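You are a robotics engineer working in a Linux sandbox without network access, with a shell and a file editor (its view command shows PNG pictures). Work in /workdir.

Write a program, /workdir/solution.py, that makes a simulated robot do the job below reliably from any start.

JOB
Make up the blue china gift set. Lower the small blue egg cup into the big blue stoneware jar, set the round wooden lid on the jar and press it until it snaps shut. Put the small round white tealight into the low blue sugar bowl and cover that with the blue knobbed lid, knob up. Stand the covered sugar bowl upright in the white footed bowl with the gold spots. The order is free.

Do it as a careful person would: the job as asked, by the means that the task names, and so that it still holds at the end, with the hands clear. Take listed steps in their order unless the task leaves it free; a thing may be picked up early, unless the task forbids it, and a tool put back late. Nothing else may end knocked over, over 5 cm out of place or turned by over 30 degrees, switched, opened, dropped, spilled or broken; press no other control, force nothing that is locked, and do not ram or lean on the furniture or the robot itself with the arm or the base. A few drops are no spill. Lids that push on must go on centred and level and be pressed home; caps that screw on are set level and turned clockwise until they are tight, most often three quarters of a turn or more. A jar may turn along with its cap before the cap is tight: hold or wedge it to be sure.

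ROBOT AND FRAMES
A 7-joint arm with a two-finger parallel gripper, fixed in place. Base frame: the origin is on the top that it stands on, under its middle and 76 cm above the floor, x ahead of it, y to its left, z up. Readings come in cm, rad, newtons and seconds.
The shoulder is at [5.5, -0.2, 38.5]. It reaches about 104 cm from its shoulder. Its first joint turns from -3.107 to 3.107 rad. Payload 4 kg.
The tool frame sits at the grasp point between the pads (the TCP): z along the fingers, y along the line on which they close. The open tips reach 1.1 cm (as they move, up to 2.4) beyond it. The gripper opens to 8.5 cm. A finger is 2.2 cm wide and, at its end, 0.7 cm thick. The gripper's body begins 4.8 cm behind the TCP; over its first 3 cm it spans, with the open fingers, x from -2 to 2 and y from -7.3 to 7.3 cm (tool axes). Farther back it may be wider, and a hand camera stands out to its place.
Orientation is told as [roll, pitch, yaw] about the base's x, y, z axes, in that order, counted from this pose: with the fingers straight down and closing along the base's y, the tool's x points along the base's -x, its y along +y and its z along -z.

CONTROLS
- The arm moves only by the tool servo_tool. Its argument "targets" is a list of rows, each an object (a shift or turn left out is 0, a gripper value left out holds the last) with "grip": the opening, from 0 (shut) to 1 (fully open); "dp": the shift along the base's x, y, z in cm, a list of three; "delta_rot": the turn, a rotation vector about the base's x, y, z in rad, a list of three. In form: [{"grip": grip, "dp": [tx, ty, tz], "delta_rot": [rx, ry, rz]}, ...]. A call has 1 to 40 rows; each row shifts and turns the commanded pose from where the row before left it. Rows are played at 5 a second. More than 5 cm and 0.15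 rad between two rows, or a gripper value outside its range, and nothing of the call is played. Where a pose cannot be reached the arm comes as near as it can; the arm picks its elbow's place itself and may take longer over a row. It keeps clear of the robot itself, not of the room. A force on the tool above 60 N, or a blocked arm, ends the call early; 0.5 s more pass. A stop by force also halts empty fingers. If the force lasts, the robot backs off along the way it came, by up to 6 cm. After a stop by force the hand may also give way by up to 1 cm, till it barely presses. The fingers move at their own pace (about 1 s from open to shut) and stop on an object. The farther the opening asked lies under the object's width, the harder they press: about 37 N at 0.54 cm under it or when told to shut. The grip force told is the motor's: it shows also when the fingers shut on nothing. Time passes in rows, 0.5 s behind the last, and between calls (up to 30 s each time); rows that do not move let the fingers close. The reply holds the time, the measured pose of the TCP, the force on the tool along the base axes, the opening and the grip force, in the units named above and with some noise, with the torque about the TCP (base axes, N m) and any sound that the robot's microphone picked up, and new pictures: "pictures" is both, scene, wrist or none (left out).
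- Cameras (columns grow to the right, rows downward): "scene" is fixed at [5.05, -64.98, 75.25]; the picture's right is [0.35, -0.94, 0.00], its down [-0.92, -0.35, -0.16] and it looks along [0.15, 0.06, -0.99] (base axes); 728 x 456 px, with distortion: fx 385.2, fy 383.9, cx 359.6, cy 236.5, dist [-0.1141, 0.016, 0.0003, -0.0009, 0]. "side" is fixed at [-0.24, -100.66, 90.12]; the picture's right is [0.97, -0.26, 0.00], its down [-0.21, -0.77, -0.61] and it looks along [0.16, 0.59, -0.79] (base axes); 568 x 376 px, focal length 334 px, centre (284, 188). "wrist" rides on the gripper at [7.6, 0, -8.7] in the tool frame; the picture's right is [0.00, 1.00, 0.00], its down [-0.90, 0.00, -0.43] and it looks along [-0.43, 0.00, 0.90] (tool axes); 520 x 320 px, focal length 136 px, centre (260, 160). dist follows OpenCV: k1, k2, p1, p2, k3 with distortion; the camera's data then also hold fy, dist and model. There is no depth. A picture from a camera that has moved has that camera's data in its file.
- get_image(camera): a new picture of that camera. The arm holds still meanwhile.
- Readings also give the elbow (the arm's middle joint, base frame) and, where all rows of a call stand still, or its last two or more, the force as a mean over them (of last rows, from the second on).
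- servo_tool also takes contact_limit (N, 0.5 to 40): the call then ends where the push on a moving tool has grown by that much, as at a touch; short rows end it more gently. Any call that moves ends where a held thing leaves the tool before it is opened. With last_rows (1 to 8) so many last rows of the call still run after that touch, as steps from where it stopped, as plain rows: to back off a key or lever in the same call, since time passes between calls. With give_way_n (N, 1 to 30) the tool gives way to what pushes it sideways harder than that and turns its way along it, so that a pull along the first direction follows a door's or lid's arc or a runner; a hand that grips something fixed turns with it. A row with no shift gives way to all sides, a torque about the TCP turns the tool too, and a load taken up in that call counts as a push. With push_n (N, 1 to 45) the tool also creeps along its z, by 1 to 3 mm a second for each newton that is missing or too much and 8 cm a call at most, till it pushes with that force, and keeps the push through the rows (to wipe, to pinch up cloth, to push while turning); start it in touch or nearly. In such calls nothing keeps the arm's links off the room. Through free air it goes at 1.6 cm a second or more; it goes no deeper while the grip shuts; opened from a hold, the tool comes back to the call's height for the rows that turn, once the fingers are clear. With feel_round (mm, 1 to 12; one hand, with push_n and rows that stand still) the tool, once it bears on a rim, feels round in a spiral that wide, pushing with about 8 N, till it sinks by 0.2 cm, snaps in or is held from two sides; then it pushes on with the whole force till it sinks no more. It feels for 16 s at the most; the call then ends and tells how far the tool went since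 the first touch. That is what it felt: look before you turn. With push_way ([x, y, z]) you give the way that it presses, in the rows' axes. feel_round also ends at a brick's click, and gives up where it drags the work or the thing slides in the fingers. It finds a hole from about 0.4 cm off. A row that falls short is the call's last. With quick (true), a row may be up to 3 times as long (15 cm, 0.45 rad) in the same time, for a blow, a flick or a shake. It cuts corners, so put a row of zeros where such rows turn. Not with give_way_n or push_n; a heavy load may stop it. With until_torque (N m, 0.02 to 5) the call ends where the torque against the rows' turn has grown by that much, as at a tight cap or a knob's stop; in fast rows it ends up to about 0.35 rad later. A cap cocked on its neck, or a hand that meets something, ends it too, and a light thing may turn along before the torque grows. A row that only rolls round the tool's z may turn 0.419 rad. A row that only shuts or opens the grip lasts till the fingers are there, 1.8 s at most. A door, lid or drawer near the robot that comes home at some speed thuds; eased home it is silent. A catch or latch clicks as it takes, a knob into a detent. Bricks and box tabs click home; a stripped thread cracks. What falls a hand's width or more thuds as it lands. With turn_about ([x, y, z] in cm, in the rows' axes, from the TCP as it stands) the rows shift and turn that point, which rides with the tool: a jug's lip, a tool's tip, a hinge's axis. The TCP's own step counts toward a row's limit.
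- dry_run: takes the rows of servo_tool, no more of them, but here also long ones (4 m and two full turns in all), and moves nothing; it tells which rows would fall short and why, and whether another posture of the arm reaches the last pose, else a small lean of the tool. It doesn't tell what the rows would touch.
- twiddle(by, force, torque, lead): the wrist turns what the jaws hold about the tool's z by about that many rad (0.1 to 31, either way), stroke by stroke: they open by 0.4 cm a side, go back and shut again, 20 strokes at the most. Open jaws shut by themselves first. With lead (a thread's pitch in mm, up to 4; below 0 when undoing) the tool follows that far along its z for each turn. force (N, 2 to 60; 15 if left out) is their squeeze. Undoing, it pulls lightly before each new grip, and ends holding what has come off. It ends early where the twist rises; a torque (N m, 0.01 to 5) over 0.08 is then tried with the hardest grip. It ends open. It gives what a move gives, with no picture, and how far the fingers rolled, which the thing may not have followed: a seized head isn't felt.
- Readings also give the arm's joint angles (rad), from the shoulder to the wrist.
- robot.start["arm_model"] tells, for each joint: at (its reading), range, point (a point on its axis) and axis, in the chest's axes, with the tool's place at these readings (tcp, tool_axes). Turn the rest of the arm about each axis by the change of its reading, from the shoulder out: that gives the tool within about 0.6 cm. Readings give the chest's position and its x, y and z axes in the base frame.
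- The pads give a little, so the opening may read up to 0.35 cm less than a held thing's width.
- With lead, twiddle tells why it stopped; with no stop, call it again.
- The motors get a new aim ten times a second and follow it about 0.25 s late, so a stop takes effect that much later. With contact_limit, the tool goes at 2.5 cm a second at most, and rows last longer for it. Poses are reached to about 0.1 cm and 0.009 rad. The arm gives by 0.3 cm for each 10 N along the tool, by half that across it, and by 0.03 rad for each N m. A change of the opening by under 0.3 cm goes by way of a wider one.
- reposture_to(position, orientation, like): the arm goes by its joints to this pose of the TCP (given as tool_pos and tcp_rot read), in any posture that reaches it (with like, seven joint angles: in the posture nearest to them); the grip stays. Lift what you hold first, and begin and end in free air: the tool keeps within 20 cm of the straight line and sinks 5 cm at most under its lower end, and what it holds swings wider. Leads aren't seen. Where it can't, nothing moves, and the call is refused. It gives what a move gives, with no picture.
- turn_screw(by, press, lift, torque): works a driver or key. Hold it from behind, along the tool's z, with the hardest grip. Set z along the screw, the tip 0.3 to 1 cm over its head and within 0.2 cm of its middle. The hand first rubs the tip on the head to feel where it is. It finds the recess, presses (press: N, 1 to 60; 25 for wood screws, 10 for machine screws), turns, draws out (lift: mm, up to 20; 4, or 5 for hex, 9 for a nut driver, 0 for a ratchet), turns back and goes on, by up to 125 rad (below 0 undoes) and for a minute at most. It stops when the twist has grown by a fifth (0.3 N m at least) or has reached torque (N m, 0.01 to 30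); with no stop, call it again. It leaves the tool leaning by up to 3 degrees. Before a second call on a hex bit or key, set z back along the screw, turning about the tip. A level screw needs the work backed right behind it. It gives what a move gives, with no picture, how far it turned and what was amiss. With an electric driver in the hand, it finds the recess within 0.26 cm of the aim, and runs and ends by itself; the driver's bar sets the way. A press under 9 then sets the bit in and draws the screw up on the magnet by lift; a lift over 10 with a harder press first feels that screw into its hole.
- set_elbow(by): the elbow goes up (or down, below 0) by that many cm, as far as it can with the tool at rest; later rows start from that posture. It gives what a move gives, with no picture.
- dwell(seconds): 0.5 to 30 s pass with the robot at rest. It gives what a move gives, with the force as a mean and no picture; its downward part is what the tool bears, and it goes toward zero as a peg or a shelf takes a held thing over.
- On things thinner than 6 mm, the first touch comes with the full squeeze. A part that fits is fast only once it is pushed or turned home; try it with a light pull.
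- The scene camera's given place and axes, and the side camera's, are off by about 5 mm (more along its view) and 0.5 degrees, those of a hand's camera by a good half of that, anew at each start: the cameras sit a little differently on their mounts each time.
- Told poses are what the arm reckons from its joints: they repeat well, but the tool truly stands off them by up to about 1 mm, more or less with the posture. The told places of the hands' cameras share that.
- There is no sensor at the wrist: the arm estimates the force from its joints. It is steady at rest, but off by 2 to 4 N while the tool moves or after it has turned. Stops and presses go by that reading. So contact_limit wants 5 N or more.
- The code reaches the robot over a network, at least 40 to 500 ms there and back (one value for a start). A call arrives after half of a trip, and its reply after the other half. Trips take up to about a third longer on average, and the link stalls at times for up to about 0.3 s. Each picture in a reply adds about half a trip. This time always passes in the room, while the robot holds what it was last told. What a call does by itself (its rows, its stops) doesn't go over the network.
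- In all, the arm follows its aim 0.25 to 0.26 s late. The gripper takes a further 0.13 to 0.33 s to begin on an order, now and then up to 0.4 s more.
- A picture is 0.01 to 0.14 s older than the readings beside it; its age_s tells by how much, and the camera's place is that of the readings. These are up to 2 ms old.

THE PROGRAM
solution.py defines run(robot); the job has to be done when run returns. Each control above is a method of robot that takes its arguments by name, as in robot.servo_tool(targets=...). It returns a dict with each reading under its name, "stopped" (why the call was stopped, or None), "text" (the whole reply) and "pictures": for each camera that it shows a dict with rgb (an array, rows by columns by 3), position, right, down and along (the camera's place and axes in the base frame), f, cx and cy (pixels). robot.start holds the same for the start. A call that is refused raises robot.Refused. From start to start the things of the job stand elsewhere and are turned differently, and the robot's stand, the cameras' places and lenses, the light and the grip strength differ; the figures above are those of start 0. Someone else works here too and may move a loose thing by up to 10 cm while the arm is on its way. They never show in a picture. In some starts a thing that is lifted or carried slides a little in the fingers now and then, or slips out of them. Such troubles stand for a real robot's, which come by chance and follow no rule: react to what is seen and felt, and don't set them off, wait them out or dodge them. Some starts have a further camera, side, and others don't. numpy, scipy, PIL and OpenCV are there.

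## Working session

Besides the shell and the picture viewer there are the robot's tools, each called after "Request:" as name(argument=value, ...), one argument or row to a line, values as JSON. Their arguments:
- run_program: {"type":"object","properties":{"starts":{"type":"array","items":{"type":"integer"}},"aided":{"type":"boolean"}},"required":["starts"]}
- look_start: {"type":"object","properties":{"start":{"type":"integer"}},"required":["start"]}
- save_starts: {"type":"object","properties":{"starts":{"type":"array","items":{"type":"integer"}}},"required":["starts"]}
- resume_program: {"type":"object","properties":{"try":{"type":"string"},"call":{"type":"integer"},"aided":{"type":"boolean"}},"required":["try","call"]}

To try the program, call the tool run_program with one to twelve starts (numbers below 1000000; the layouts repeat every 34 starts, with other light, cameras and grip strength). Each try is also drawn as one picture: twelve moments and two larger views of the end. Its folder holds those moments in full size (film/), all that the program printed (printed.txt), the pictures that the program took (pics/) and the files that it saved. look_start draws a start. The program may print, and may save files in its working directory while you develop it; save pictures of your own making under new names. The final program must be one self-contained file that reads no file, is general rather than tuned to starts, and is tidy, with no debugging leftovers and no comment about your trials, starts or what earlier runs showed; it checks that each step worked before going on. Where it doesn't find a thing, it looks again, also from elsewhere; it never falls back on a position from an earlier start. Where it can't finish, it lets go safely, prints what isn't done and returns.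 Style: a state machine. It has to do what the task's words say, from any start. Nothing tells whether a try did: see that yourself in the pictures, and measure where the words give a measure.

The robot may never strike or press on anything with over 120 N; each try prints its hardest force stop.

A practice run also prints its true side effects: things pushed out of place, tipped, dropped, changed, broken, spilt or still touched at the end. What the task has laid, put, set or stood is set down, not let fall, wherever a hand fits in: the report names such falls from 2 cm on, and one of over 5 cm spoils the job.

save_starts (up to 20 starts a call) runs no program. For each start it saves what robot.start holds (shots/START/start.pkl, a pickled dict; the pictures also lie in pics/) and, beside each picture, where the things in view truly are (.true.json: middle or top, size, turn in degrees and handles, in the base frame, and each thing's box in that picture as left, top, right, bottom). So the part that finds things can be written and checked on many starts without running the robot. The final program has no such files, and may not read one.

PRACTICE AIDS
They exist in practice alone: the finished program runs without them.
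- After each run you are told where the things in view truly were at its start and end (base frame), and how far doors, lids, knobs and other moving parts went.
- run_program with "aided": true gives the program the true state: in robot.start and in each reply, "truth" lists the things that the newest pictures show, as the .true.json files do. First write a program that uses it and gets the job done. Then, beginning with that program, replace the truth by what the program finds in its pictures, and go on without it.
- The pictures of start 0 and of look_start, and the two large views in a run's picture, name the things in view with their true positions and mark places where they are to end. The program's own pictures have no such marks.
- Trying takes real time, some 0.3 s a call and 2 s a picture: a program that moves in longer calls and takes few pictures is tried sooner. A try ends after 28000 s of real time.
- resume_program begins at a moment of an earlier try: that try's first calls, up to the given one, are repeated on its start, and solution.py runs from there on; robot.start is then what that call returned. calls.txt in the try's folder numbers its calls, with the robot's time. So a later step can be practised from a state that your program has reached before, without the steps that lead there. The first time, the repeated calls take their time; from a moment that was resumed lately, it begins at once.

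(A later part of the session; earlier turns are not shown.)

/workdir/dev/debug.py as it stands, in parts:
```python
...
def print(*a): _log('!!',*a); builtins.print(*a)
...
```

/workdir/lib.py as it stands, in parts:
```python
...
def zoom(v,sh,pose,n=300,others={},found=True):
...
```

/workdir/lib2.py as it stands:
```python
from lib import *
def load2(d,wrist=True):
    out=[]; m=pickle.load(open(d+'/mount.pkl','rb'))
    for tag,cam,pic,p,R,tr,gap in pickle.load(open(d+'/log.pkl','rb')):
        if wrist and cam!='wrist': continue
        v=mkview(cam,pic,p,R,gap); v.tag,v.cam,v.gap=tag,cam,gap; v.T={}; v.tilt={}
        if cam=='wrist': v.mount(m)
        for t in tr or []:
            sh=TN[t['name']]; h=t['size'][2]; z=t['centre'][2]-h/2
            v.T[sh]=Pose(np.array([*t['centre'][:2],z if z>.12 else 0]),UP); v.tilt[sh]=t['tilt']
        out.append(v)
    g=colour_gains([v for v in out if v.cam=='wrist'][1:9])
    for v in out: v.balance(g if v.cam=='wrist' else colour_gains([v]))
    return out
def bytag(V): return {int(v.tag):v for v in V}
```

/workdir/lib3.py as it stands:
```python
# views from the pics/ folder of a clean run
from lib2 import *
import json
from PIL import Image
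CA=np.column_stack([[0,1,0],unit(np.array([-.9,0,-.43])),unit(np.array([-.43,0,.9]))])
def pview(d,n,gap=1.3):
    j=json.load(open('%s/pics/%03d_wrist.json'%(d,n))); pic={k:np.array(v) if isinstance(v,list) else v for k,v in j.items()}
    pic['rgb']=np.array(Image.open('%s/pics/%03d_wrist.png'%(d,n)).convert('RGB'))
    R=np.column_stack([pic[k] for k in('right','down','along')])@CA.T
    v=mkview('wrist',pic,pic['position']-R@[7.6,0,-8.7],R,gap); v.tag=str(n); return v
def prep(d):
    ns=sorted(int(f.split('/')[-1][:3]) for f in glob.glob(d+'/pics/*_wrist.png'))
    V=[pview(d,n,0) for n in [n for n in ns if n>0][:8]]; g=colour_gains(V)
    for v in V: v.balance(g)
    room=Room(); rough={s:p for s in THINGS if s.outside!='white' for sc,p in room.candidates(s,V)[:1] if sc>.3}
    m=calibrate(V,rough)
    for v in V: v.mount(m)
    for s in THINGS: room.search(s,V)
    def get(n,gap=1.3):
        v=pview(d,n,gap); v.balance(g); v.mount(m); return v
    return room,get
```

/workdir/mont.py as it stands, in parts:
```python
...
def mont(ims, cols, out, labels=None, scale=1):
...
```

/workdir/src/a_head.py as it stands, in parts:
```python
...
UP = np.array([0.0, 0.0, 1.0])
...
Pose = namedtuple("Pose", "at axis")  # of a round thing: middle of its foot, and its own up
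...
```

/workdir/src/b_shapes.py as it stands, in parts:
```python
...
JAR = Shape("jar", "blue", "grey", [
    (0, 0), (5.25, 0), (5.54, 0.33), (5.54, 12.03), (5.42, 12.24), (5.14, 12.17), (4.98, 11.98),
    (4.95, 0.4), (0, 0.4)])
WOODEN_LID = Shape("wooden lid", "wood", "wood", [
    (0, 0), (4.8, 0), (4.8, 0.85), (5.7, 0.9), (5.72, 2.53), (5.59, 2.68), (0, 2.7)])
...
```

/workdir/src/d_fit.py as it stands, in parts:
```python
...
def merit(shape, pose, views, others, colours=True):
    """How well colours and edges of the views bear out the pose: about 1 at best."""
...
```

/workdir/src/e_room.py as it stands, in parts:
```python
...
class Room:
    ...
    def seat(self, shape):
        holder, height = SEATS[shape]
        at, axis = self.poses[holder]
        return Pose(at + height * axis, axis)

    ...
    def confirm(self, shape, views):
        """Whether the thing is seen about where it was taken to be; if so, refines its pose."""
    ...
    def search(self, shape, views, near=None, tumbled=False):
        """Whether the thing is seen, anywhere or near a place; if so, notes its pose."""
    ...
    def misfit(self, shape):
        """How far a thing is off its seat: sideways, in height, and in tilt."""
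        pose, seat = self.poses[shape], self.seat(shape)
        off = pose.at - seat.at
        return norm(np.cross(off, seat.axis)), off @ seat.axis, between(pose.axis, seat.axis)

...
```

Request:
run_program(
  starts=[62,63,64,65,66,67,68,69,70,71,72,73],
)

```text
start 62: the program ran to its end; ended at 468 s after 274 calls; force stops 0; side effects: none; picture: runs/027_start62/film.png
truly, at the start (base frame, cm): blue egg cup middle [5.0, 25.7, 3.1], turned 95.0 degrees; stoneware jar middle [49.7, 8.2, 6.1], turned 146.0 degrees; tealight middle [57.5, -5.4, 0.9], turned 127.0 degrees; sugar bowl middle [71.8, 22.9, 3.3], turned 89.0 degrees; sugar bowl lid middle [55.8, 24.3, 1.8], turned -25.0 degrees; footed bowl middle [76.3, 2.2, 3.4], turned 180.0 degrees; woven basket middle [42.8, -16.9, 8.7], turned -180.0 degrees; lid middle [35.0, 20.0, 1.4], turned 180.0 degrees; plastic wrap middle [57.9, -16.3, 3.8]; driftwood lamp middle [30.7, 1.1, 4.3], turned 88.0 degrees; espresso cup middle [57.9, -15.2, 3.7], turned 180.0 degrees
truly, at the end (base frame, cm): blue egg cup middle [50.9, 9.4, 3.5], turned -175.0 degrees; stoneware jar middle [49.7, 8.1, 6.1], turned 146.0 degrees; sugar bowl middle [76.3, 2.2, 6.3], turned 69.0 degrees; sugar bowl lid middle [76.1, 2.5, 10.7], turned -56.0 degrees; footed bowl middle [76.3, 2.2, 3.4], turned -180.0 degrees; lid middle [49.7, 8.1, 12.6], turned -180.0 degrees; driftwood lamp middle [30.7, 1.1, 4.3], turned 88.0 degrees; towel tassel middle [34.7, -10.2, 2.2]; woven basket middle [42.8, -16.9, 8.7], turned -180.0 degrees; towel tassel middle [34.2, -11.4, 1.8]; towel tassel middle [33.7, -13.1, 2.0]; fringed towel middle [42.5, -16.2, 2.0], its own corners [[48.6, -22.1, 2.3], [36.3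, -22.2, 1.6], [36.4, -22.9, 3.7], [48.6, -22.5, 3.3]], 26% lying open; towel tassel middle [33.6, -14.6, 2.2]; plastic wrap middle [57.9, -16.3, 3.8]; towel tassel middle [33.6, -16.5, 2.2]; round wooden tray middle [42.0, -16.7, 1.1], turned 180.0 degrees
truly, parts that move: parcel scale tare button slides from 0 (shut) to 2 (open) mm: -0 at the start, -0 to -0 on the way, -0 at the end; purse flap turns from 0 (shut) to 165 (open) degrees: 165 at the start, 165 to 165 on the way, 165 at the end; lamp switch slides from 0 (shut) to 7 (open) mm: 0 at the start, 0 to 0 on the way, 0 at the end; right long flap turns from 0 (shut) to 150 (open) degrees: 104 at the start, 104 to 104 on the way, 104 at the end; far short flap turns from 0 (shut) to 150 (open) degrees: 104 at the start, 104 to 104 on the way, 104 at the end; near short flap turns from 0 (shut) to 150 (open) degrees: 104 at the start, 104 to 104 on the way, 104 at the end
The gift set is made up.

start 63: the program ran to its end; ended at 334 s after 182 calls; force stops 0; side effects: none; picture: runs/027_start63/film.png
truly, at the start (base frame, cm): blue egg cup middle [24.8, 22.4, 3.1], turned 161.0 degrees; stoneware jar middle [51.1, 1.9, 6.1], turned 8.0 degrees; tealight middle [64.9, 9.8, 0.9], turned 76.0 degrees; sugar bowl middle [67.2, 23.9, 3.3], turned 107.0 degrees; sugar bowl lid middle [52.7, 25.7, 1.8], turned -95.0 degrees; footed bowl middle [76.3, 2.3, 3.4], turned -180.0 degrees; lid middle [35.0, 20.0, 1.4], turned 180.0 degrees; driftwood lamp middle [30.6, 1.1, 4.3], turned 88.0 degrees
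truly, at the end (base frame, cm): blue egg cup middle [49.9, 0.5, 3.5], turned 110.0 degrees; stoneware jar middle [51.1, 1.9, 6.1], turned 8.0 degrees; sugar bowl middle [76.2, 2.3, 6.3], turned 88.0 degrees; sugar bowl lid middle [76.2, 2.4, 10.7], turned -124.0 degrees; footed bowl middle [76.3, 2.3, 3.4], turned 180.0 degrees; lid middle [51.1, 1.9, 12.7], turned -178.0 degrees; driftwood lamp middle [30.6, 1.1, 4.3], turned 88.0 degrees; woven basket middle [42.8, -16.9, 8.7], turned -180.0 degrees; towel tassel middle [34.7, -10.1, 2.2]; towel tassel middle [34.2, -11.3, 1.8]; towel tassel middle [33.7, -13.1, 2.0]; fringed towel middle [42.5, -16.1, 2.0], its own corners [[48.6, -22.0, 2.3], [36.3, -22.2, 1.6], [36.4, -22.9, 3.7], [48.6, -22.5, 3.3]], 26% lying open; plastic wrap middle [57.9, -16.3, 3.8]; towel tassel middle [33.6, -14.6, 2.2]; round wooden tray middle [42.0, -16.6, 1.1], turned 180.0 degrees; espresso cup middle [57.9, -15.1, 3.7], turned -180.0 degrees
truly, parts that move: lamp switch slides from 0 (shut) to 7 (open) mm: 0 at the start, 0 to 0 on the way, 0 at the end; purse flap turns from 0 (shut) to 165 (open) degrees: 165 at the start, 165 to 165 on the way, 165 at the end; right long flap turns from 0 (shut) to 150 (open) degrees: 104 at the start, 104 to 104 on the way, 104 at the end; far short flap turns from 0 (shut) to 150 (open) degrees: 104 at the start, 104 to 104 on the way, 104 at the end; near short flap turns from 0 (shut) to 150 (open) degrees: 104 at the start, 104 to 104 on the way, 104 at the end
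grasp: the tealight is not in the fingers
The gift set is made up.

start 64: the program ran to its end; ended at 335 s after 163 calls; force stops 0; side effects: none; picture: runs/027_start64/film.png
truly, at the start (base frame, cm): blue egg cup middle [30.3, 1.9, 3.1], turned 20.0 degrees; stoneware jar middle [38.2, -32.7, 6.1], turned -179.0 degrees; tealight middle [44.3, -47.2, 0.9], turned 40.0 degrees; sugar bowl middle [64.5, -37.5, 3.3], turned -127.0 degrees; sugar bowl lid middle [55.9, -25.7, 1.8], turned -167.0 degrees; footed bowl middle [55.5, -52.3, 3.4], turned 135.0 degrees; lid middle [38.9, -10.6, 1.4], turned 135.0 degrees; driftwood lamp middle [22.4, -20.9, 4.3], turned 43.0 degrees
truly, at the end (base frame, cm): blue egg cup middle [40.0, -31.7, 3.5], turned -117.0 degrees; stoneware jar middle [38.2, -32.7, 6.1], turned -178.0 degrees; sugar bowl middle [55.5, -52.3, 6.3], turned -139.0 degrees; sugar bowl lid middle [55.6, -52.3, 10.7], turned -180.0 degrees; footed bowl middle [55.5, -52.3, 3.4], turned 135.0 degrees; lid middle [38.2, -32.7, 12.6], turned 136.0 degrees; driftwood lamp middle [22.4, -20.9, 4.3], turned 43.0 degrees; woven basket middle [18.3, -42.2, 8.7], turned 135.0 degrees; fringed towel middle [18.6, -41.5, 2.0], its own corners [[18.8, -50.0, 2.3], [10.0, -41.4, 1.6], [9.5, -42.0, 3.7], [18.4, -50.3, 3.3]], 26% lying open; plastic wrap middle [29.4, -52.4, 3.8]; round wooden tray middle [18.0, -41.5, 1.1], turned 135.0 degrees; espresso cup middle [30.3, -51.7, 3.7], turned 135.0 degrees; towel tassel middle [10.9, -36.6, 2.2]; towel tassel middle [9.9, -37.8, 2.1]; square saucer middle [29.4, -52.4, 0.7], turned 137.0 degrees; towel tassel middle [8.9, -39.4, 1.8]
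truly, parts that move: lamp switch slides from 0 (shut) to 7 (open) mm: 0 at the start, 0 to 0 on the way, 0 at the end; purse flap turns from 0 (shut) to 165 (open) degrees: 165 at the start, 165 to 165 on the way, 165 at the end; right long flap turns from 0 (shut) to 150 (open) degrees: 104 at the start, 104 to 104 on the way, 104 at the end
The gift set is made up.

start 65: the program ran to its end; ended at 327 s after 162 calls; force stops 0; side effects: none; picture: runs/027_start65/film.png
truly, at the start (base frame, cm): blue egg cup middle [13.8, 23.7, 3.1], turned -128.0 degrees; stoneware jar middle [46.9, 5.7, 6.1], turned -79.0 degrees; tealight middle [61.3, 6.6, 0.9], turned -129.0 degrees; sugar bowl middle [62.0, 18.9, 3.3], turned -63.0 degrees; sugar bowl lid middle [49.0, 22.1, 1.8], turned -55.0 degrees; footed bowl middle [76.3, 2.2, 3.4], turned 180.0 degrees; lid middle [35.0, 20.0, 1.4], turned 180.0 degrees
truly, at the end (base frame, cm): blue egg cup middle [46.7, 3.7, 3.5], turned -175.0 degrees; stoneware jar middle [46.9, 5.7, 6.1], turned -79.0 degrees; sugar bowl middle [76.3, 2.2, 6.3], turned -74.0 degrees; sugar bowl lid middle [76.3, 2.3, 10.7], turned -87.0 degrees; footed bowl middle [76.3, 2.2, 3.4], turned -180.0 degrees; lid middle [46.9, 5.7, 12.6], turned 178.0 degrees; driftwood lamp middle [30.7, 1.1, 4.3], turned 88.0 degrees; towel tassel middle [34.7, -10.2, 2.2]; woven basket middle [42.8, -16.9, 8.7], turned -180.0 degrees; towel tassel middle [34.2, -11.4, 1.8]; towel tassel middle [33.7, -13.1, 2.0]; towel tassel middle [33.6, -14.6, 2.2]; fringed towel middle [42.5, -16.2, 2.0], its own corners [[48.6, -22.1, 2.3], [36.3, -22.2, 1.6], [36.4, -22.9, 3.7], [48.6, -22.5, 3.3]], 26% lying open; towel tassel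 middle [33.6, -16.5, 2.2]; plastic wrap middle [57.9, -16.3, 3.8]; round wooden tray middle [42.0, -16.7, 1.1], turned 180.0 degrees
truly, parts that move: lamp switch slides from 0 (shut) to 7 (open) mm: 0 at the start, 0 to 0 on the way, 0 at the end; purse flap turns from 0 (shut) to 165 (open) degrees: 165 at the start, 165 to 165 on the way, 165 at the end; right long flap turns from 0 (shut) to 150 (open) degrees: 104 at the start, 104 to 104 on the way, 104 at the end; parcel scale tare button slides from 0 (shut) to 2 (open) mm: -0 at the start, -0 to -0 on the way, -0 at the end
The gift set is made up.

start 66: the program ran to its end; ended at 294 s after 164 calls; force stops 0; side effects: none; picture: runs/027_start66/film.png
truly, at the start (base frame, cm): blue egg cup middle [7.3, 26.3, 3.1], turned 85.0 degrees; stoneware jar middle [49.9, 8.6, 6.1], turned 0.0 degrees; tealight middle [62.8, -1.9, 0.9], turned 59.0 degrees; sugar bowl middle [66.2, 23.3, 3.3], turned -166.0 degrees; sugar bowl lid middle [49.3, 23.8, 1.8], turned -173.0 degrees; footed bowl middle [76.3, 2.3, 3.4], turned -180.0 degrees; lid middle [35.0, 20.0, 1.4], turned 180.0 degrees; driftwood lamp middle [30.6, 1.1, 4.3], turned 88.0 degrees
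truly, at the end (base frame, cm): blue egg cup middle [50.5, 7.2, 3.5], turned 46.0 degrees; stoneware jar middle [49.9, 8.6, 6.1], turned 0.0 degrees; sugar bowl middle [76.2, 2.3, 6.3], turned 176.0 degrees; sugar bowl lid middle [76.2, 2.4, 10.7], turned 165.0 degrees; footed bowl middle [76.3, 2.2, 3.4], turned -180.0 degrees; lid middle [49.9, 8.6, 12.7], turned 178.0 degrees; driftwood lamp middle [30.6, 1.1, 4.3], turned 88.0 degrees; towel tassel middle [34.7, -10.1, 2.2]; woven basket middle [42.8, -16.9, 8.7], turned -180.0 degrees; towel tassel middle [34.2, -11.3, 1.8]; towel tassel middle [33.7, -13.1, 2.0]; towel tassel middle [33.6, -14.6, 2.2]; fringed towel middle [42.5, -16.1, 2.0], its own corners [[48.6, -22.0, 2.3], [36.3, -22.2, 1.6], [36.4, -22.9, 3.7], [48.6, -22.5, 3.3]], 26% lying open; plastic wrap middle [57.9, -16.3, 3.8]; towel tassel middle [33.6, -16.5, 2.2]; round wooden tray middle [42.0, -16.6, 1.1], turned 180.0 degrees
truly, parts that move: purse flap turns from 0 (shut) to 165 (open) degrees: 165 at the start, 165 to 165 on the way, 165 at the end; lamp switch slides from 0 (shut) to 7 (open) mm: 0 at the start, 0 to 0 on the way, 0 at the end; right long flap turns from 0 (shut) to 150 (open) degrees: 104 at the start, 104 to 104 on the way, 104 at the end; near short flap turns from 0 (shut) to 150 (open) degrees: 104 at the start, 104 to 104 on the way, 104 at the end
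The gift set is made up.

start 67: the program ran to its end; ended at 315 s after 163 calls; force stops 0; side effects: none; picture: runs/027_start67/film.png
truly, at the start (base frame, cm): blue egg cup middle [32.0, 1.8, 3.1], turned 10.0 degrees; stoneware jar middle [41.1, -28.6, 6.1], turned 23.0 degrees; tealight middle [51.3, -36.6, 0.9], turned -101.0 degrees; sugar bowl middle [65.4, -34.3, 3.3], turned -147.0 degrees; sugar bowl lid middle [51.5, -18.0, 1.8], turned -36.0 degrees; footed bowl middle [55.5, -52.3, 3.4], turned 135.0 degrees; lid middle [38.9, -10.6, 1.4], turned 135.0 degrees
truly, at the end (base frame, cm): blue egg cup middle [43.1, -28.6, 3.5], turned 117.0 degrees; stoneware jar middle [41.1, -28.7, 6.1], turned 23.0 degrees; sugar bowl middle [55.5, -52.3, 6.3], turned -164.0 degrees; sugar bowl lid middle [55.6, -52.2, 10.7], turned -66.0 degrees; footed bowl middle [55.5, -52.3, 3.4], turned 135.0 degrees; lid middle [41.1, -28.7, 12.6], turned 135.0 degrees; driftwood lamp middle [22.4, -20.9, 4.3], turned 43.0 degrees; towel tassel middle [17.4, -31.7, 2.2]; woven basket middle [18.3, -42.2, 8.7], turned 135.0 degrees; towel tassel middle [16.1, -32.2, 1.8]; towel tassel middle [14.6, -33.1, 2.0]; fringed towel middle [18.6, -41.5, 2.0], its own corners [[18.8, -50.0, 2.3], [10.0, -41.4, 1.6], [9.5, -42.0, 3.7], [18.4, -50.3, 3.3]], 26% lying open; plastic wrap middle [29.4, -52.4, 3.8]; round wooden tray middle [18.0, -41.5, 1.1], turned 135.0 degrees; espresso cup middle [30.3, -51.7, 3.7], turned 135.0 degrees
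truly, parts that move: lamp switch slides from 0 (shut) to 7 (open) mm: 0 at the start, 0 to 0 on the way, 0 at the end; purse flap turns from 0 (shut) to 165 (open) degrees: 165 at the start, 165 to 165 on the way, 165 at the end; right long flap turns from 0 (shut) to 150 (open) degrees: 104 at the start, 104 to 104 on the way, 104 at the end; far short flap turns from 0 (shut) to 150 (open) degrees: 104 at the start, 104 to 104 on the way, 104 at the end; near short flap turns from 0 (shut) to 150 (open) degrees: 104 at the start, 104 to 104 on the way, 104 at the end
The gift set is made up.

start 68: the program ran to its end; ended at 346 s after 184 calls; force stops 0; side effects: none; picture: runs/027_start68/film.png
truly, at the start (base frame, cm): blue egg cup middle [25.5, -16.1, 3.1], turned -85.0 degrees; stoneware jar middle [4.2, -50.0, 6.1], turned -62.0 degrees; tealight middle [7.7, -61.5, 0.9], turned -102.0 degrees; sugar bowl middle [23.6, -68.4, 3.3], turned -66.0 degrees; sugar bowl lid middle [21.6, -50.6, 1.8], turned 166.0 degrees; footed bowl middle [2.3, -76.2, 3.4], turned 90.0 degrees
truly, at the end (base frame, cm): blue egg cup middle [6.1, -50.7, 3.5], turned 178.0 degrees; stoneware jar middle [4.2, -50.0, 6.1], turned -62.0 degrees; sugar bowl middle [2.3, -76.3, 6.3], turned -87.0 degrees; sugar bowl lid middle [2.6, -76.2, 10.7], turned 141.0 degrees; footed bowl middle [2.3, -76.2, 3.4], turned 90.0 degrees; lid middle [4.2, -50.0, 12.7], turned 89.0 degrees; driftwood lamp middle [1.1, -30.6, 4.3], turned -2.0 degrees; woven basket middle [-16.9, -42.8, 8.7], turned 90.0 degrees; fringed towel middle [-16.1, -42.5, 2.0], its own corners [[-22.0, -48.6, 2.3], [-22.2, -36.4, 1.6], [-22.9, -36.4, 3.7], [-22.5, -48.6,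 3.3]], 26% lying open; plastic wrap middle [-16.2, -57.9, 3.8]; round wooden tray middle [-16.6, -42.1, 1.1], turned 90.0 degrees; espresso cup middle [-15.1, -58.0, 3.7], turned 90.0 degrees; square saucer middle [-16.3, -57.9, 0.7], turned 92.0 degrees; towel tassel middle [-21.5, -34.1, 1.8]
truly, parts that move: lamp switch slides from 0 (shut) to 7 (open) mm: 0 at the start, 0 to 0 on the way, 0 at the end; purse flap turns from 0 (shut) to 165 (open) degrees: 165 at the start, 165 to 165 on the way, 165 at the end; right long flap turns from 0 (shut) to 150 (open) degrees: 104 at the start, 104 to 104 on the way, 104 at the end; near short flap turns from 0 (shut) to 150 (open) degrees: 104 at the start, 104 to 104 on the way, 104 at the end; parcel scale tare button slides from 0 (shut) to 2 (open) mm: -0 at the start, -0 to -0 on the way, -0 at the end
grasp: the egg cup is not in the fingers
The gift set is made up.

start 69: the program ran to its end; ended at 288 s after 166 calls; force stops 0; side effects: none; picture: runs/027_start69/film.png
truly, at the start (base frame, cm): blue egg cup middle [-0.4, 24.5, 3.1], turned -57.0 degrees; stoneware jar middle [47.5, 6.2, 6.1], turned -5.0 degrees; tealight middle [57.0, 4.9, 0.9], turned 79.0 degrees; sugar bowl middle [71.5, 25.7, 3.3], turned 62.0 degrees; sugar bowl lid middle [57.2, 24.2, 1.8], turned -97.0 degrees; footed bowl middle [76.3, 2.3, 3.4], turned -180.0 degrees; lid middle [35.0, 20.0, 1.4], turned 180.0 degrees
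truly, at the end (base frame, cm): blue egg cup middle [46.3, 7.5, 3.5], turned -115.0 degrees; stoneware jar middle [47.5, 6.2, 6.1], turned -5.0 degrees; sugar bowl middle [76.3, 2.2, 6.3], turned 40.0 degrees; sugar bowl lid middle [76.2, 2.3, 10.7], turned -114.0 degrees; footed bowl middle [76.2, 2.2, 3.4], turned 180.0 degrees; lid middle [47.5, 6.2, 12.6], turned 179.0 degrees; driftwood lamp middle [30.6, 1.1, 4.3], turned 88.0 degrees; towel tassel middle [34.7, -10.1, 2.2]; woven basket middle [42.8, -16.9, 8.7], turned -180.0 degrees; towel tassel middle [34.2, -11.3, 1.8]; towel tassel middle [33.7, -13.1, 2.0]; towel tassel middle [33.6, -14.6, 2.2]; fringed towel middle [42.5, -16.1, 2.0], its own corners [[48.6, -22.0, 2.3], [36.3, -22.2, 1.6], [36.4, -22.9, 3.7], [48.6, -22.5, 3.3]], 26% lying open; towel tassel middle [33.6, -16.5, 2.2]; round wooden tray middle [42.0, -16.6, 1.1], turned 180.0 degrees; plastic wrap middle [57.9, -16.3, 3.8]
truly, parts that move: parcel scale tare button slides from 0 (shut) to 2 (open) mm: -0 at the start, -0 to -0 on the way, -0 at the end; right long flap turns from 0 (shut) to 150 (open) degrees: 104 at the start, 104 to 104 on the way, 104 at the end; purse flap turns from 0 (shut) to 165 (open) degrees: 165 at the start, 165 to 165 on the way, 165 at the end; far short flap turns from 0 (shut) to 150 (open) degrees: 104 at the start, 104 to 104 on the way, 104 at the end; near short flap turns from 0 (shut) to 150 (open) degrees: 104 at the start, 104 to 104 on the way, 104 at the end; lamp switch slides from 0 (shut) to 7 (open) mm: 0 at the start, 0 to 0 on the way, 0 at the end
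The gift set is made up.

start 70: the program ran to its end; ended at 285 s after 163 calls; force stops 0; side effects: none; picture: runs/027_start70/film.png
truly, at the start (base frame, cm): blue egg cup middle [26.8, 11.8, 3.1], turned 174.0 degrees; stoneware jar middle [36.8, -28.5, 6.1], turned -143.0 degrees; tealight middle [53.2, -38.1, 0.9], turned -43.0 degrees; sugar bowl middle [70.4, -34.6, 3.3], turned 130.0 degrees; sugar bowl lid middle [51.3, -21.3, 1.8], turned -159.0 degrees; footed bowl middle [55.5, -52.3, 3.4], turned 135.0 degrees; woven basket middle [18.3, -42.2, 8.7], turned 135.0 degrees; fringed towel middle [18.6, -41.5, 2.0], its own corners [[18.8, -50.0, 2.3], [10.0, -41.4, 1.6], [9.5, -42.0, 3.7], [18.4, -50.3, 3.3]], 26% lying open; towel tassel middle [10.9, -36.6, 2.2]; towel tassel middle [12.1, -35.4, 2.2]; towel tassel middle [9.9, -37.8, 2.1]; towel tassel middle [13.5, -34.1, 2.2]; towel tassel middle [8.9, -39.4, 1.8]; towel tassel middle [14.6, -33.1, 2.0]; towel tassel middle [17.4, -31.7, 2.2]; towel tassel middle [16.1, -32.2, 1.8]
truly, at the end (base frame, cm): blue egg cup middle [38.6, -27.9, 3.5], turned 14.0 degrees; stoneware jar middle [36.9, -28.5, 6.1], turned -142.0 degrees; sugar bowl middle [55.5, -52.3, 6.3], turned 114.0 degrees; sugar bowl lid middle [55.6, -52.1, 10.7], turned 179.0 degrees; footed bowl middle [55.5, -52.3, 3.4], turned 135.0 degrees; lid middle [36.9, -28.5, 12.7], turned 135.0 degrees; driftwood lamp middle [22.4, -20.9, 4.3], turned 43.0 degrees; towel tassel middle [17.4, -31.7, 2.2]; woven basket middle [18.3, -42.2, 8.7], turned 135.0 degrees; towel tassel middle [16.1, -32.2, 1.8]; towel tassel middle [14.6, -33.1, 2.0]; towel tassel middle [13.5, -34.1, 2.2]; fringed towel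 middle [18.6, -41.5, 2.0], its own corners [[18.8, -50.0, 2.3], [10.0, -41.4, 1.6], [9.5, -42.0, 3.7], [18.4, -50.3, 3.3]], 26% lying open; towel tassel middle [12.1, -35.4, 2.2]; round wooden tray middle [18.0, -41.5, 1.1], turned 135.0 degrees; plastic wrap middle [29.4, -52.4, 3.8]
truly, parts that move: purse flap turns from 0 (shut) to 165 (open) degrees: 165 at the start, 165 to 165 on the way, 165 at the end; lamp switch slides from 0 (shut) to 7 (open) mm: 0 at the start, 0 to 0 on the way, 0 at the end; right long flap turns from 0 (shut) to 150 (open) degrees: 104 at the start, 104 to 104 on the way, 104 at the end; far short flap turns from 0 (shut) to 150 (open) degrees: 104 at the start, 104 to 104 on the way, 104 at the end; near short flap turns from 0 (shut) to 150 (open) degrees: 104 at the start, 104 to 104 on the way, 104 at the end; parcel scale tare button slides from 0 (shut) to 2 (open) mm: -0 at the start, -0 to -0 on the way, -0 at the end
The gift set is made up.

start 71: the program ran to its end; ended at 348 s after 161 calls; force stops 0; side effects: none; picture: runs/027_start71/film.png
truly, at the start (base frame, cm): blue egg cup middle [11.9, 24.7, 3.1], turned -135.0 degrees; stoneware jar middle [57.3, 7.6, 6.1], turned 178.0 degrees; tealight middle [61.6, -2.0, 0.9], turned -176.0 degrees; sugar bowl middle [67.4, 22.4, 3.3], turned -144.0 degrees; sugar bowl lid middle [53.2, 23.4, 1.8], turned -130.0 degrees; footed bowl middle [76.3, 2.2, 3.4], turned 180.0 degrees; driftwood lamp middle [30.7, 1.1, 4.3], turned 88.0 degrees; lid middle [35.0, 20.0, 1.4], turned 180.0 degrees; woven basket middle [42.8, -16.9, 8.7], turned -180.0 degrees; towel tassel middle [34.7, -10.2, 2.2]; towel tassel middle [34.2, -11.4, 1.8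]; towel tassel middle [33.7, -13.1, 2.0]; fringed towel middle [42.5, -16.2, 2.0], its own corners [[48.6, -22.1, 2.3], [36.3, -22.2, 1.6], [36.4, -22.9, 3.7], [48.6, -22.5, 3.3]], 26% lying open; plastic wrap middle [57.9, -16.3, 3.8]; towel tassel middle [33.6, -14.6, 2.2]; espresso cup middle [57.9, -15.2, 3.7], turned 180.0 degrees
truly, at the end (base frame, cm): blue egg cup middle [57.5, 5.7, 3.5], turned 165.0 degrees; stoneware jar middle [57.3, 7.6, 6.1], turned 178.0 degrees; sugar bowl middle [76.2, 2.2, 6.3], turned -160.0 degrees; sugar bowl lid middle [76.0, 2.3, 10.7], turned -152.0 degrees; footed bowl middle [76.3, 2.2, 3.4], turned 180.0 degrees; lid middle [57.3, 7.6, 12.7], turned -179.0 degrees; driftwood lamp middle [30.7, 1.1, 4.3], turned 88.0 degrees; woven basket middle [42.8, -16.9, 8.7], turned -180.0 degrees; plastic wrap middle [57.9, -16.3, 3.8]; towel tassel middle [34.7, -10.2, 2.2]; espresso cup middle [57.9, -15.2, 3.7], turned 180.0 degrees; towel tassel middle [34.2, -11.4, 1.8]; fringed towel middle [42.5, -16.2, 2.0], its own corners [[48.6, -22.1, 2.3], [36.3, -22.2, 1.6], [36.4, -22.9, 3.7], [48.6, -22.5, 3.3]], 26% lying open; towel tassel middle [33.7, -13.1, 2.0]; square saucer middle [57.8, -16.3, 0.7], turned -178.0 degrees; round wooden tray middle [42.0, -16.7, 1.1], turned 180.0 degrees
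truly, parts that move: lamp switch slides from 0 (shut) to 7 (open) mm: 0 at the start, 0 to 0 on the way, 0 at the end; purse flap turns from 0 (shut) to 165 (open) degrees: 165 at the start, 165 to 165 on the way, 165 at the end; right long flap turns from 0 (shut) to 150 (open) degrees: 104 at the start, 104 to 104 on the way, 104 at the end; parcel scale tare button slides from 0 (shut) to 2 (open) mm: -0 at the start, -0 to -0 on the way, -0 at the end
The gift set is made up.

start 72: the program ran to its end; ended at 293 s after 161 calls; force stops 0; side effects: none; picture: runs/027_start72/film.png
truly, at the start (base frame, cm): blue egg cup middle [8.5, 24.5, 3.1], turned -162.0 degrees; stoneware jar middle [50.1, 8.6, 6.1], turned -86.0 degrees; tealight middle [66.0, 3.8, 0.9], turned 0.0 degrees; sugar bowl middle [70.4, 20.2, 3.3], turned -131.0 degrees; sugar bowl lid middle [50.6, 23.0, 1.8], turned -122.0 degrees; footed bowl middle [76.3, 2.2, 3.4], turned 180.0 degrees; lid middle [35.0, 20.0, 1.4], turned 180.0 degrees
truly, at the end (base frame, cm): blue egg cup middle [50.3, 10.7, 3.5], turned 93.0 degrees; stoneware jar middle [50.1, 8.6, 6.1], turned -86.0 degrees; sugar bowl middle [76.2, 2.2, 6.3], turned -153.0 degrees; sugar bowl lid middle [75.8, 2.3, 10.7], turned -154.0 degrees; footed bowl middle [76.3, 2.2, 3.4], turned 180.0 degrees; lid middle [50.1, 8.6, 12.6], turned -180.0 degrees; driftwood lamp middle [30.7, 1.1, 4.3], turned 88.0 degrees; woven basket middle [42.8, -16.9, 8.7], turned -180.0 degrees; fringed towel middle [42.5, -16.2, 2.0], its own corners [[48.6, -22.1, 2.3], [36.3, -22.2, 1.6], [36.4, -22.9, 3.7], [48.6, -22.5, 3.3]], 26% lying open; plastic wrap middle [57.9, -16.3, 3.8]; round wooden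 tray middle [42.0, -16.7, 1.1], turned 180.0 degrees; espresso cup middle [57.9, -15.2, 3.7], turned 180.0 degrees; square saucer middle [57.8, -16.3, 0.7], turned -178.0 degrees
truly, parts that move: parcel scale tare button slides from 0 (shut) to 2 (open) mm: -0 at the start, -0 to -0 on the way, -0 at the end; lamp switch slides from 0 (shut) to 7 (open) mm: 0 at the start, 0 to 0 on the way, 0 at the end; purse flap turns from 0 (shut) to 165 (open) degrees: 165 at the start, 165 to 165 on the way, 165 at the end; right long flap turns from 0 (shut) to 150 (open) degrees: 104 at the start, 104 to 104 on the way, 104 at the end; far short flap turns from 0 (shut) to 150 (open) degrees: 104 at the start, 104 to 104 on the way, 104 at the end; near short flap turns from 0 (shut) to 150 (open) degrees: 104 at the start, 104 to 104 on the way, 104 at the end
The gift set is made up.

start 73: the program ran to its end; ended at 443 s after 190 calls; force stops 0; side effects: none; picture: runs/027_start73/film.png
truly, at the start (base frame, cm): blue egg cup middle [17.5, 23.8, 3.1], turned 148.0 degrees; stoneware jar middle [50.7, 4.0, 6.1], turned 56.0 degrees; tealight middle [63.6, -2.9, 0.9], turned 45.0 degrees; sugar bowl middle [70.9, 19.3, 3.3], turned -12.0 degrees; sugar bowl lid middle [48.2, 21.1, 1.8], turned -167.0 degrees; footed bowl middle [76.3, 2.2, 3.4], turned 180.0 degrees; woven basket middle [42.8, -16.9, 8.7], turned -180.0 degrees; fringed towel middle [42.5, -16.2, 2.0], its own corners [[48.6, -22.1, 2.3], [36.3, -22.2, 1.6], [36.4, -22.9, 3.7], [48.6, -22.5, 3.3]], 26% lying open; towel tassel middle [33.6, -16.5, 2.2]; towel tassel middle [33.6, -18.2, 2.2]; plastic wrap middle [57.9, -16.3, 3.8]; towel tassel middle [33.6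, -14.6, 2.2]; towel tassel middle [33.7, -19.7, 2.1]; towel tassel middle [33.7, -13.1, 2.0]; towel tassel middle [34.7, -10.2, 2.2]; round wooden tray middle [42.0, -16.7, 1.1], turned 180.0 degrees
truly, at the end (base frame, cm): blue egg cup middle [51.0, 5.9, 3.5], turned -85.0 degrees; stoneware jar middle [50.7, 4.0, 6.1], turned 56.0 degrees; sugar bowl middle [76.3, 2.2, 6.3], turned -32.0 degrees; sugar bowl lid middle [76.3, 2.3, 10.7], turned 163.0 degrees; footed bowl middle [76.3, 2.2, 3.4], turned -180.0 degrees; lid middle [50.7, 4.0, 12.7], turned -178.0 degrees; driftwood lamp middle [30.7, 1.1, 4.3], turned 88.0 degrees; woven basket middle [42.8, -16.9, 8.7], turned -180.0 degrees; towel tassel middle [34.7, -10.2, 2.2]; towel tassel middle [34.2, -11.4, 1.8]; towel tassel middle [33.7, -13.1, 2.0]; fringed towel middle [42.5, -16.2, 2.0], its own corners [[48.6, -22.1, 2.3], [36.3, -22.2, 1.6], [36.4, -22.9, 3.7], [48.6, -22.5, 3.3]], 26% lying open; towel tassel middle [33.6, -14.6, 2.2]; plastic wrap middle [57.9, -16.3, 3.8]; towel tassel middle [33.6, -16.5, 2.2]; round wooden tray middle [42.0, -16.7, 1.1], turned 180.0 degrees
truly, parts that move: lamp switch slides from 0 (shut) to 7 (open) mm: 0 at the start, 0 to 0 on the way, 0 at the end; purse flap turns from 0 (shut) to 165 (open) degrees: 165 at the start, 165 to 165 on the way, 165 at the end; right long flap turns from 0 (shut) to 150 (open) degrees: 104 at the start, 104 to 104 on the way, 104 at the end; near short flap turns from 0 (shut) to 150 (open) degrees: 104 at the start, 104 to 104 on the way, 104 at the end; far short flap turns from 0 (shut) to 150 (open) degrees: 104 at the start, 104 to 104 on the way, 104 at the end; parcel scale tare button slides from 0 (shut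) to 2 (open) mm: -0 at the start, -0 to -0 on the way, -0 at the end
grasp: the tealight is not in the fingers
The gift set is made up.
```

```bash
cd /workdir && for s in 62 63 64 68 73; do echo $s; ls runs/027_start$s/pics | grep png | sed 's/.png//;s/_wrist//' | tr '\n' ' '; echo; done; cat mont.py
```

```text
62
000_scene 000_side 000 006 008 011 013 016 018 021 023 024_scene 025_side 027 028_scene 029_side 036 045 047 049 052 053_scene 054_side 060 068 070 072 075 076_scene 077_side 083 090 092 095 098 099_scene 100_side 106 115 117 119 121 124 131 135 144 147 155 157 159 161 167 169 171 173 185 187 190 192 194 196 198 209 211 213 215 217 219 222 232 234 237 239 241 243 245 256 258 260 262 264 266 268 279 281 283 285 287 289 292 302 304 306 
63
000_scene 000_side 000 006 008 011 013 016 018 021 023 024_scene 025_side 027 028_scene 029_side 038 041 043 045 048 050 052 053_scene 054_side 060 069 071 073 076 077_scene 078_side 084 092 094 096 099 100_scene 101_side 107 113 116 118 120 121_scene 122_side 128 136 138 140 143 145 152 157 166 168 176 178 180 182 188 190 192 194 203 205 207 
64
000_scene 000_side 000 006 008 011 013 016 018 021 023 024_scene 025_side 027 028_scene 029_side 036 045 047 050 052 053_scene 054_side 061 068 071 073 076 077_scene 078_side 084 091 094 096 099 100_scene 101_side 107 115 117 120 122 125 132 136 146 148 156 158 160 162 168 170 172 175 186 188 190 
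68
000_scene 000_side 000 006 008 011 013 016 018 021 023 024_scene 025_side 027 028_scene 029_side 036 045 047 049 052 053_scene 054_side 060 068 070 073 075 076_scene 077_side 083 090 093 095 098 099_scene 100_side 109 111 113 115 117 120 122 123_scene 124_side 130 138 140 142 145 147 154 158 167 170 177 180 182 184 190 192 194 196 207 209 211 
73
000_scene 000_side 000 006 008 011 014 017 019 022 025 026_scene 027_side 029 031_scene 032_side 042 044 047 049 052 054 057 058_scene 059_side 066 074 077 079 082 083_scene 084_side 090 097 100 102 104 105_scene 106_side 112 118 121 123 126 127_scene 128_side 134 142 144 146 149 151 158 160 167 171 180 182 190 192 194 197 202 204 207 209 217 220 222 
import cv2, numpy as np, sys
def mont(ims, cols, out, labels=None, scale=1):
    h=max(i.shape[0] for i in ims); w=max(i.shape[1] for i in ims)
    rows=(len(ims)+cols-1)//cols
    M=np.zeros((rows*h,cols*w,3),np.uint8)
    for k,i in enumerate(ims):
        r,c=divmod(k,cols); M[r*h:r*h+i.shape[0],c*w:c*w+i.shape[1]]=i
        if labels is not None: cv2.putText(M,str(labels[k]),(c*w+3,r*h+14),0,0.5,(0,255,255),1)
    if scale!=1: M=cv2.resize(M,None,fx=scale,fy=scale,interpolation=cv2.INTER_AREA if scale<1 else cv2.INTER_CUBIC)
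    cv2.imwrite(out,M)
```

View /workdir/runs/027_start62/film.png

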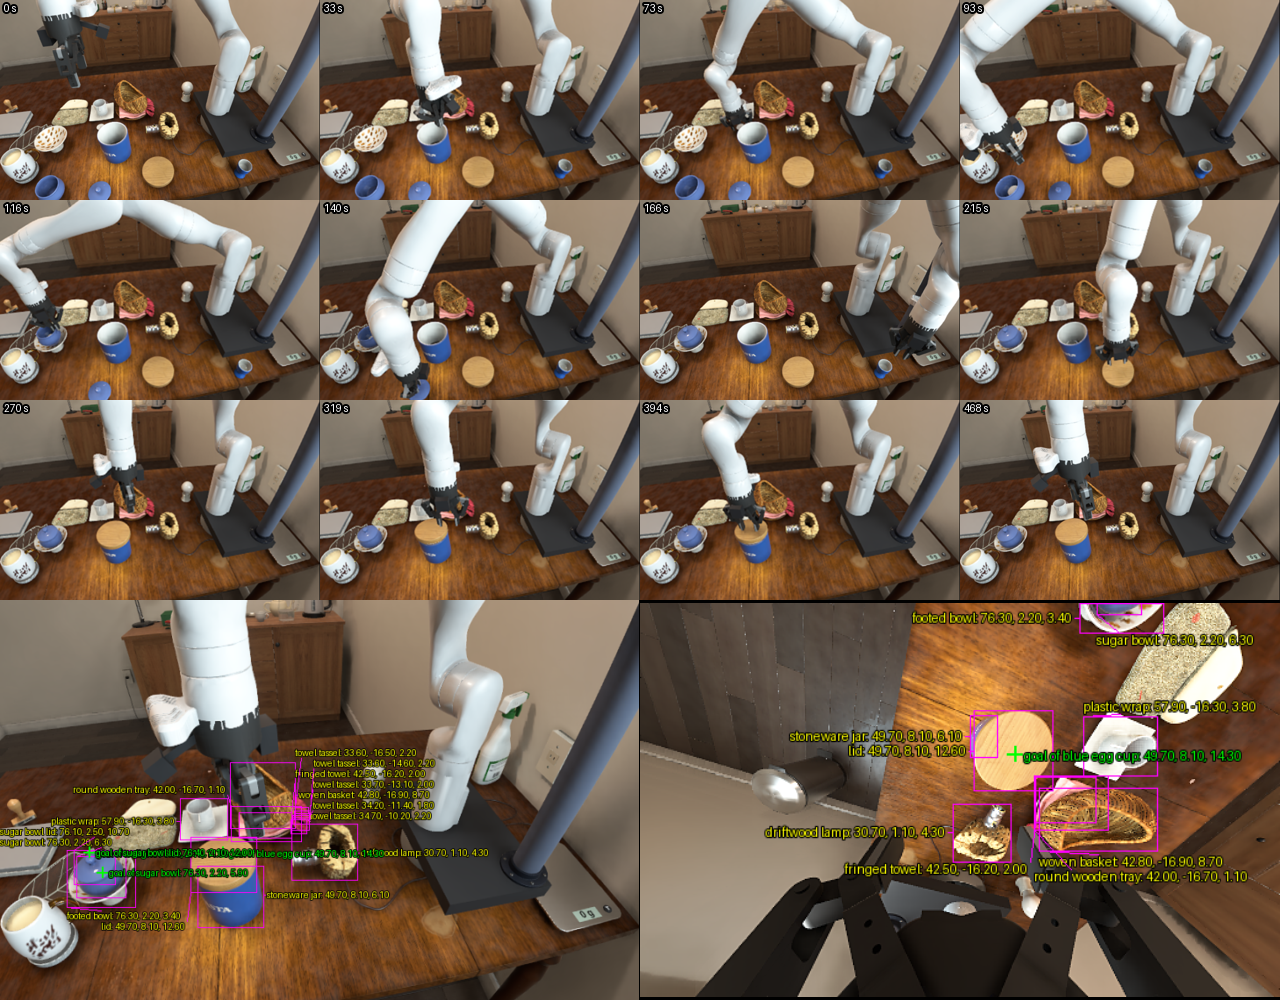

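```bash
cd /workdir && cat > t24.py <<'EOF'
from lib3 import *
np.set_printoptions(precision=2,suppress=True)
room,get=prep('runs/027_start62'); room.handled={WOODEN_LID}
print(room.poses[JAR]); room.confirm(JAR,[get(n) for n in (115,117,119)]); print(room.poses[JAR])
ims=[];labs=[]
room.poses[WOODEN_LID]=Pose(room.seat(WOODEN_LID).at+.45*UP,UP)
for ns in ((155,157,159),(167,169,171),(185,187,190),(192,194,196),(209,211,213),(215,217,219),(232,234,237),(256,258,260),(279,281,283),(302,304,306)):
    vs=[get(n,4.2) for n in ns]; o={JAR:room.poses[JAR]}
    ok=room.confirm(WOODEN_LID,vs) or room.search(WOODEN_LID,vs,room.poses[JAR].at); p=room.poses[WOODEN_LID]
    a,b,t=room.misfit(WOODEN_LID); print(ns,ok,'%.2f aside %.2f above %.2f tilt %.1f'%(merit(WOODEN_LID,p,vs,o),a,b,np.degrees(t)),p.axis)
    if ns[0] in (167,185,302):
        for v in vs: ims.append(zoom(v,WOODEN_LID,p,330,o)); labs.append(v.tag)
mont(ims,3,'v/a.png',labs)
EOF
python t24.py; sed -n 140,190p runs/027_start62/calls.txt | tr '\n' ';'
```

```text
Pose(at=array([49.71,  8.18, -0.  ]), axis=array([0., 0., 1.]))
Pose(at=array([49.74,  8.24, -0.  ]), axis=array([0., 0., 1.]))
(155, 157, 159) True 0.79 aside 2.33 above 0.81 tilt 0.7 [-0.01 -0.01  1.  ]
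(167, 169, 171) True 0.95 aside 0.26 above 0.59 tilt 7.8 [-0.   -0.14  0.99]
(185, 187, 190) True 0.87 aside 0.25 above 0.55 tilt 7.8 [-0.01 -0.14  0.99]
(192, 194, 196) True 0.98 aside 0.23 above 0.53 tilt 7.3 [-0.02 -0.12  0.99]
(209, 211, 213) True 0.89 aside 0.21 above 0.55 tilt 7.1 [-0.01 -0.12  0.99]
(215, 217, 219) True 0.92 aside 0.22 above 0.52 tilt 7.2 [-0.03 -0.12  0.99]
(232, 234, 237) True 0.93 aside 0.19 above 0.53 tilt 7.1 [-0.02 -0.12  0.99]
(256, 258, 260) True 0.91 aside 0.18 above 0.53 tilt 7.3 [-0.02 -0.13  0.99]
(279, 281, 283) True 0.94 aside 0.16 above 0.53 tilt 7.2 [-0.02 -0.12  0.99]
(302, 304, 306) True 0.91 aside 0.21 above -0.15 tilt 0.4 [-0.01 -0.    1.  ]
140 290.4 s get_image;141 291.9 s servo_tool;142 292.1 s get_image;143 293.9 s servo_tool;144 294.1 s get_image;145 296.1 s servo_tool;146 296.3 s get_image;147 301.2 s servo_tool;148 302.5 s servo_tool;149 304.4 s servo_tool;150 305.7 s servo_tool;151 307.1 s servo_tool;152 308.4 s servo_tool;153 310.4 s servo_tool;154 311.9 s servo_tool;155 313.8 s servo_tool;156 315.1 s servo_tool;157 315.3 s get_image;158 316.9 s servo_tool;159 317.1 s get_image;160 319.0 s servo_tool;161 319.2 s get_image;162 321.1 s servo_tool;163 321.3 s get_image;164 322.9 s servo_tool;165 323.1 s get_image;166 325.0 s servo_tool;167 325.2 s get_image;168 327.1 s servo_tool;169 327.3 s get_image;170 331.9 s servo_tool;171 333.1 s servo_tool;172 334.2 s servo_tool;173 335.4 s servo_tool;174 336.6 s servo_tool;175 337.6 s servo_tool;176 339.0 s servo_tool;177 340.9 s servo_tool;178 342.1 s servo_tool;179 342.3 s get_image;180 343.9 s servo_tool;181 344.1 s get_image;182 346.0 s servo_tool;183 346.2 s get_image;184 348.6 s servo_tool;185 348.8 s get_image;186 350.2 s servo_tool;187 350.4 s get_image;188 352.5 s servo_tool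;189 352.7 s get_image;190 354.7 s servo_tool;
```

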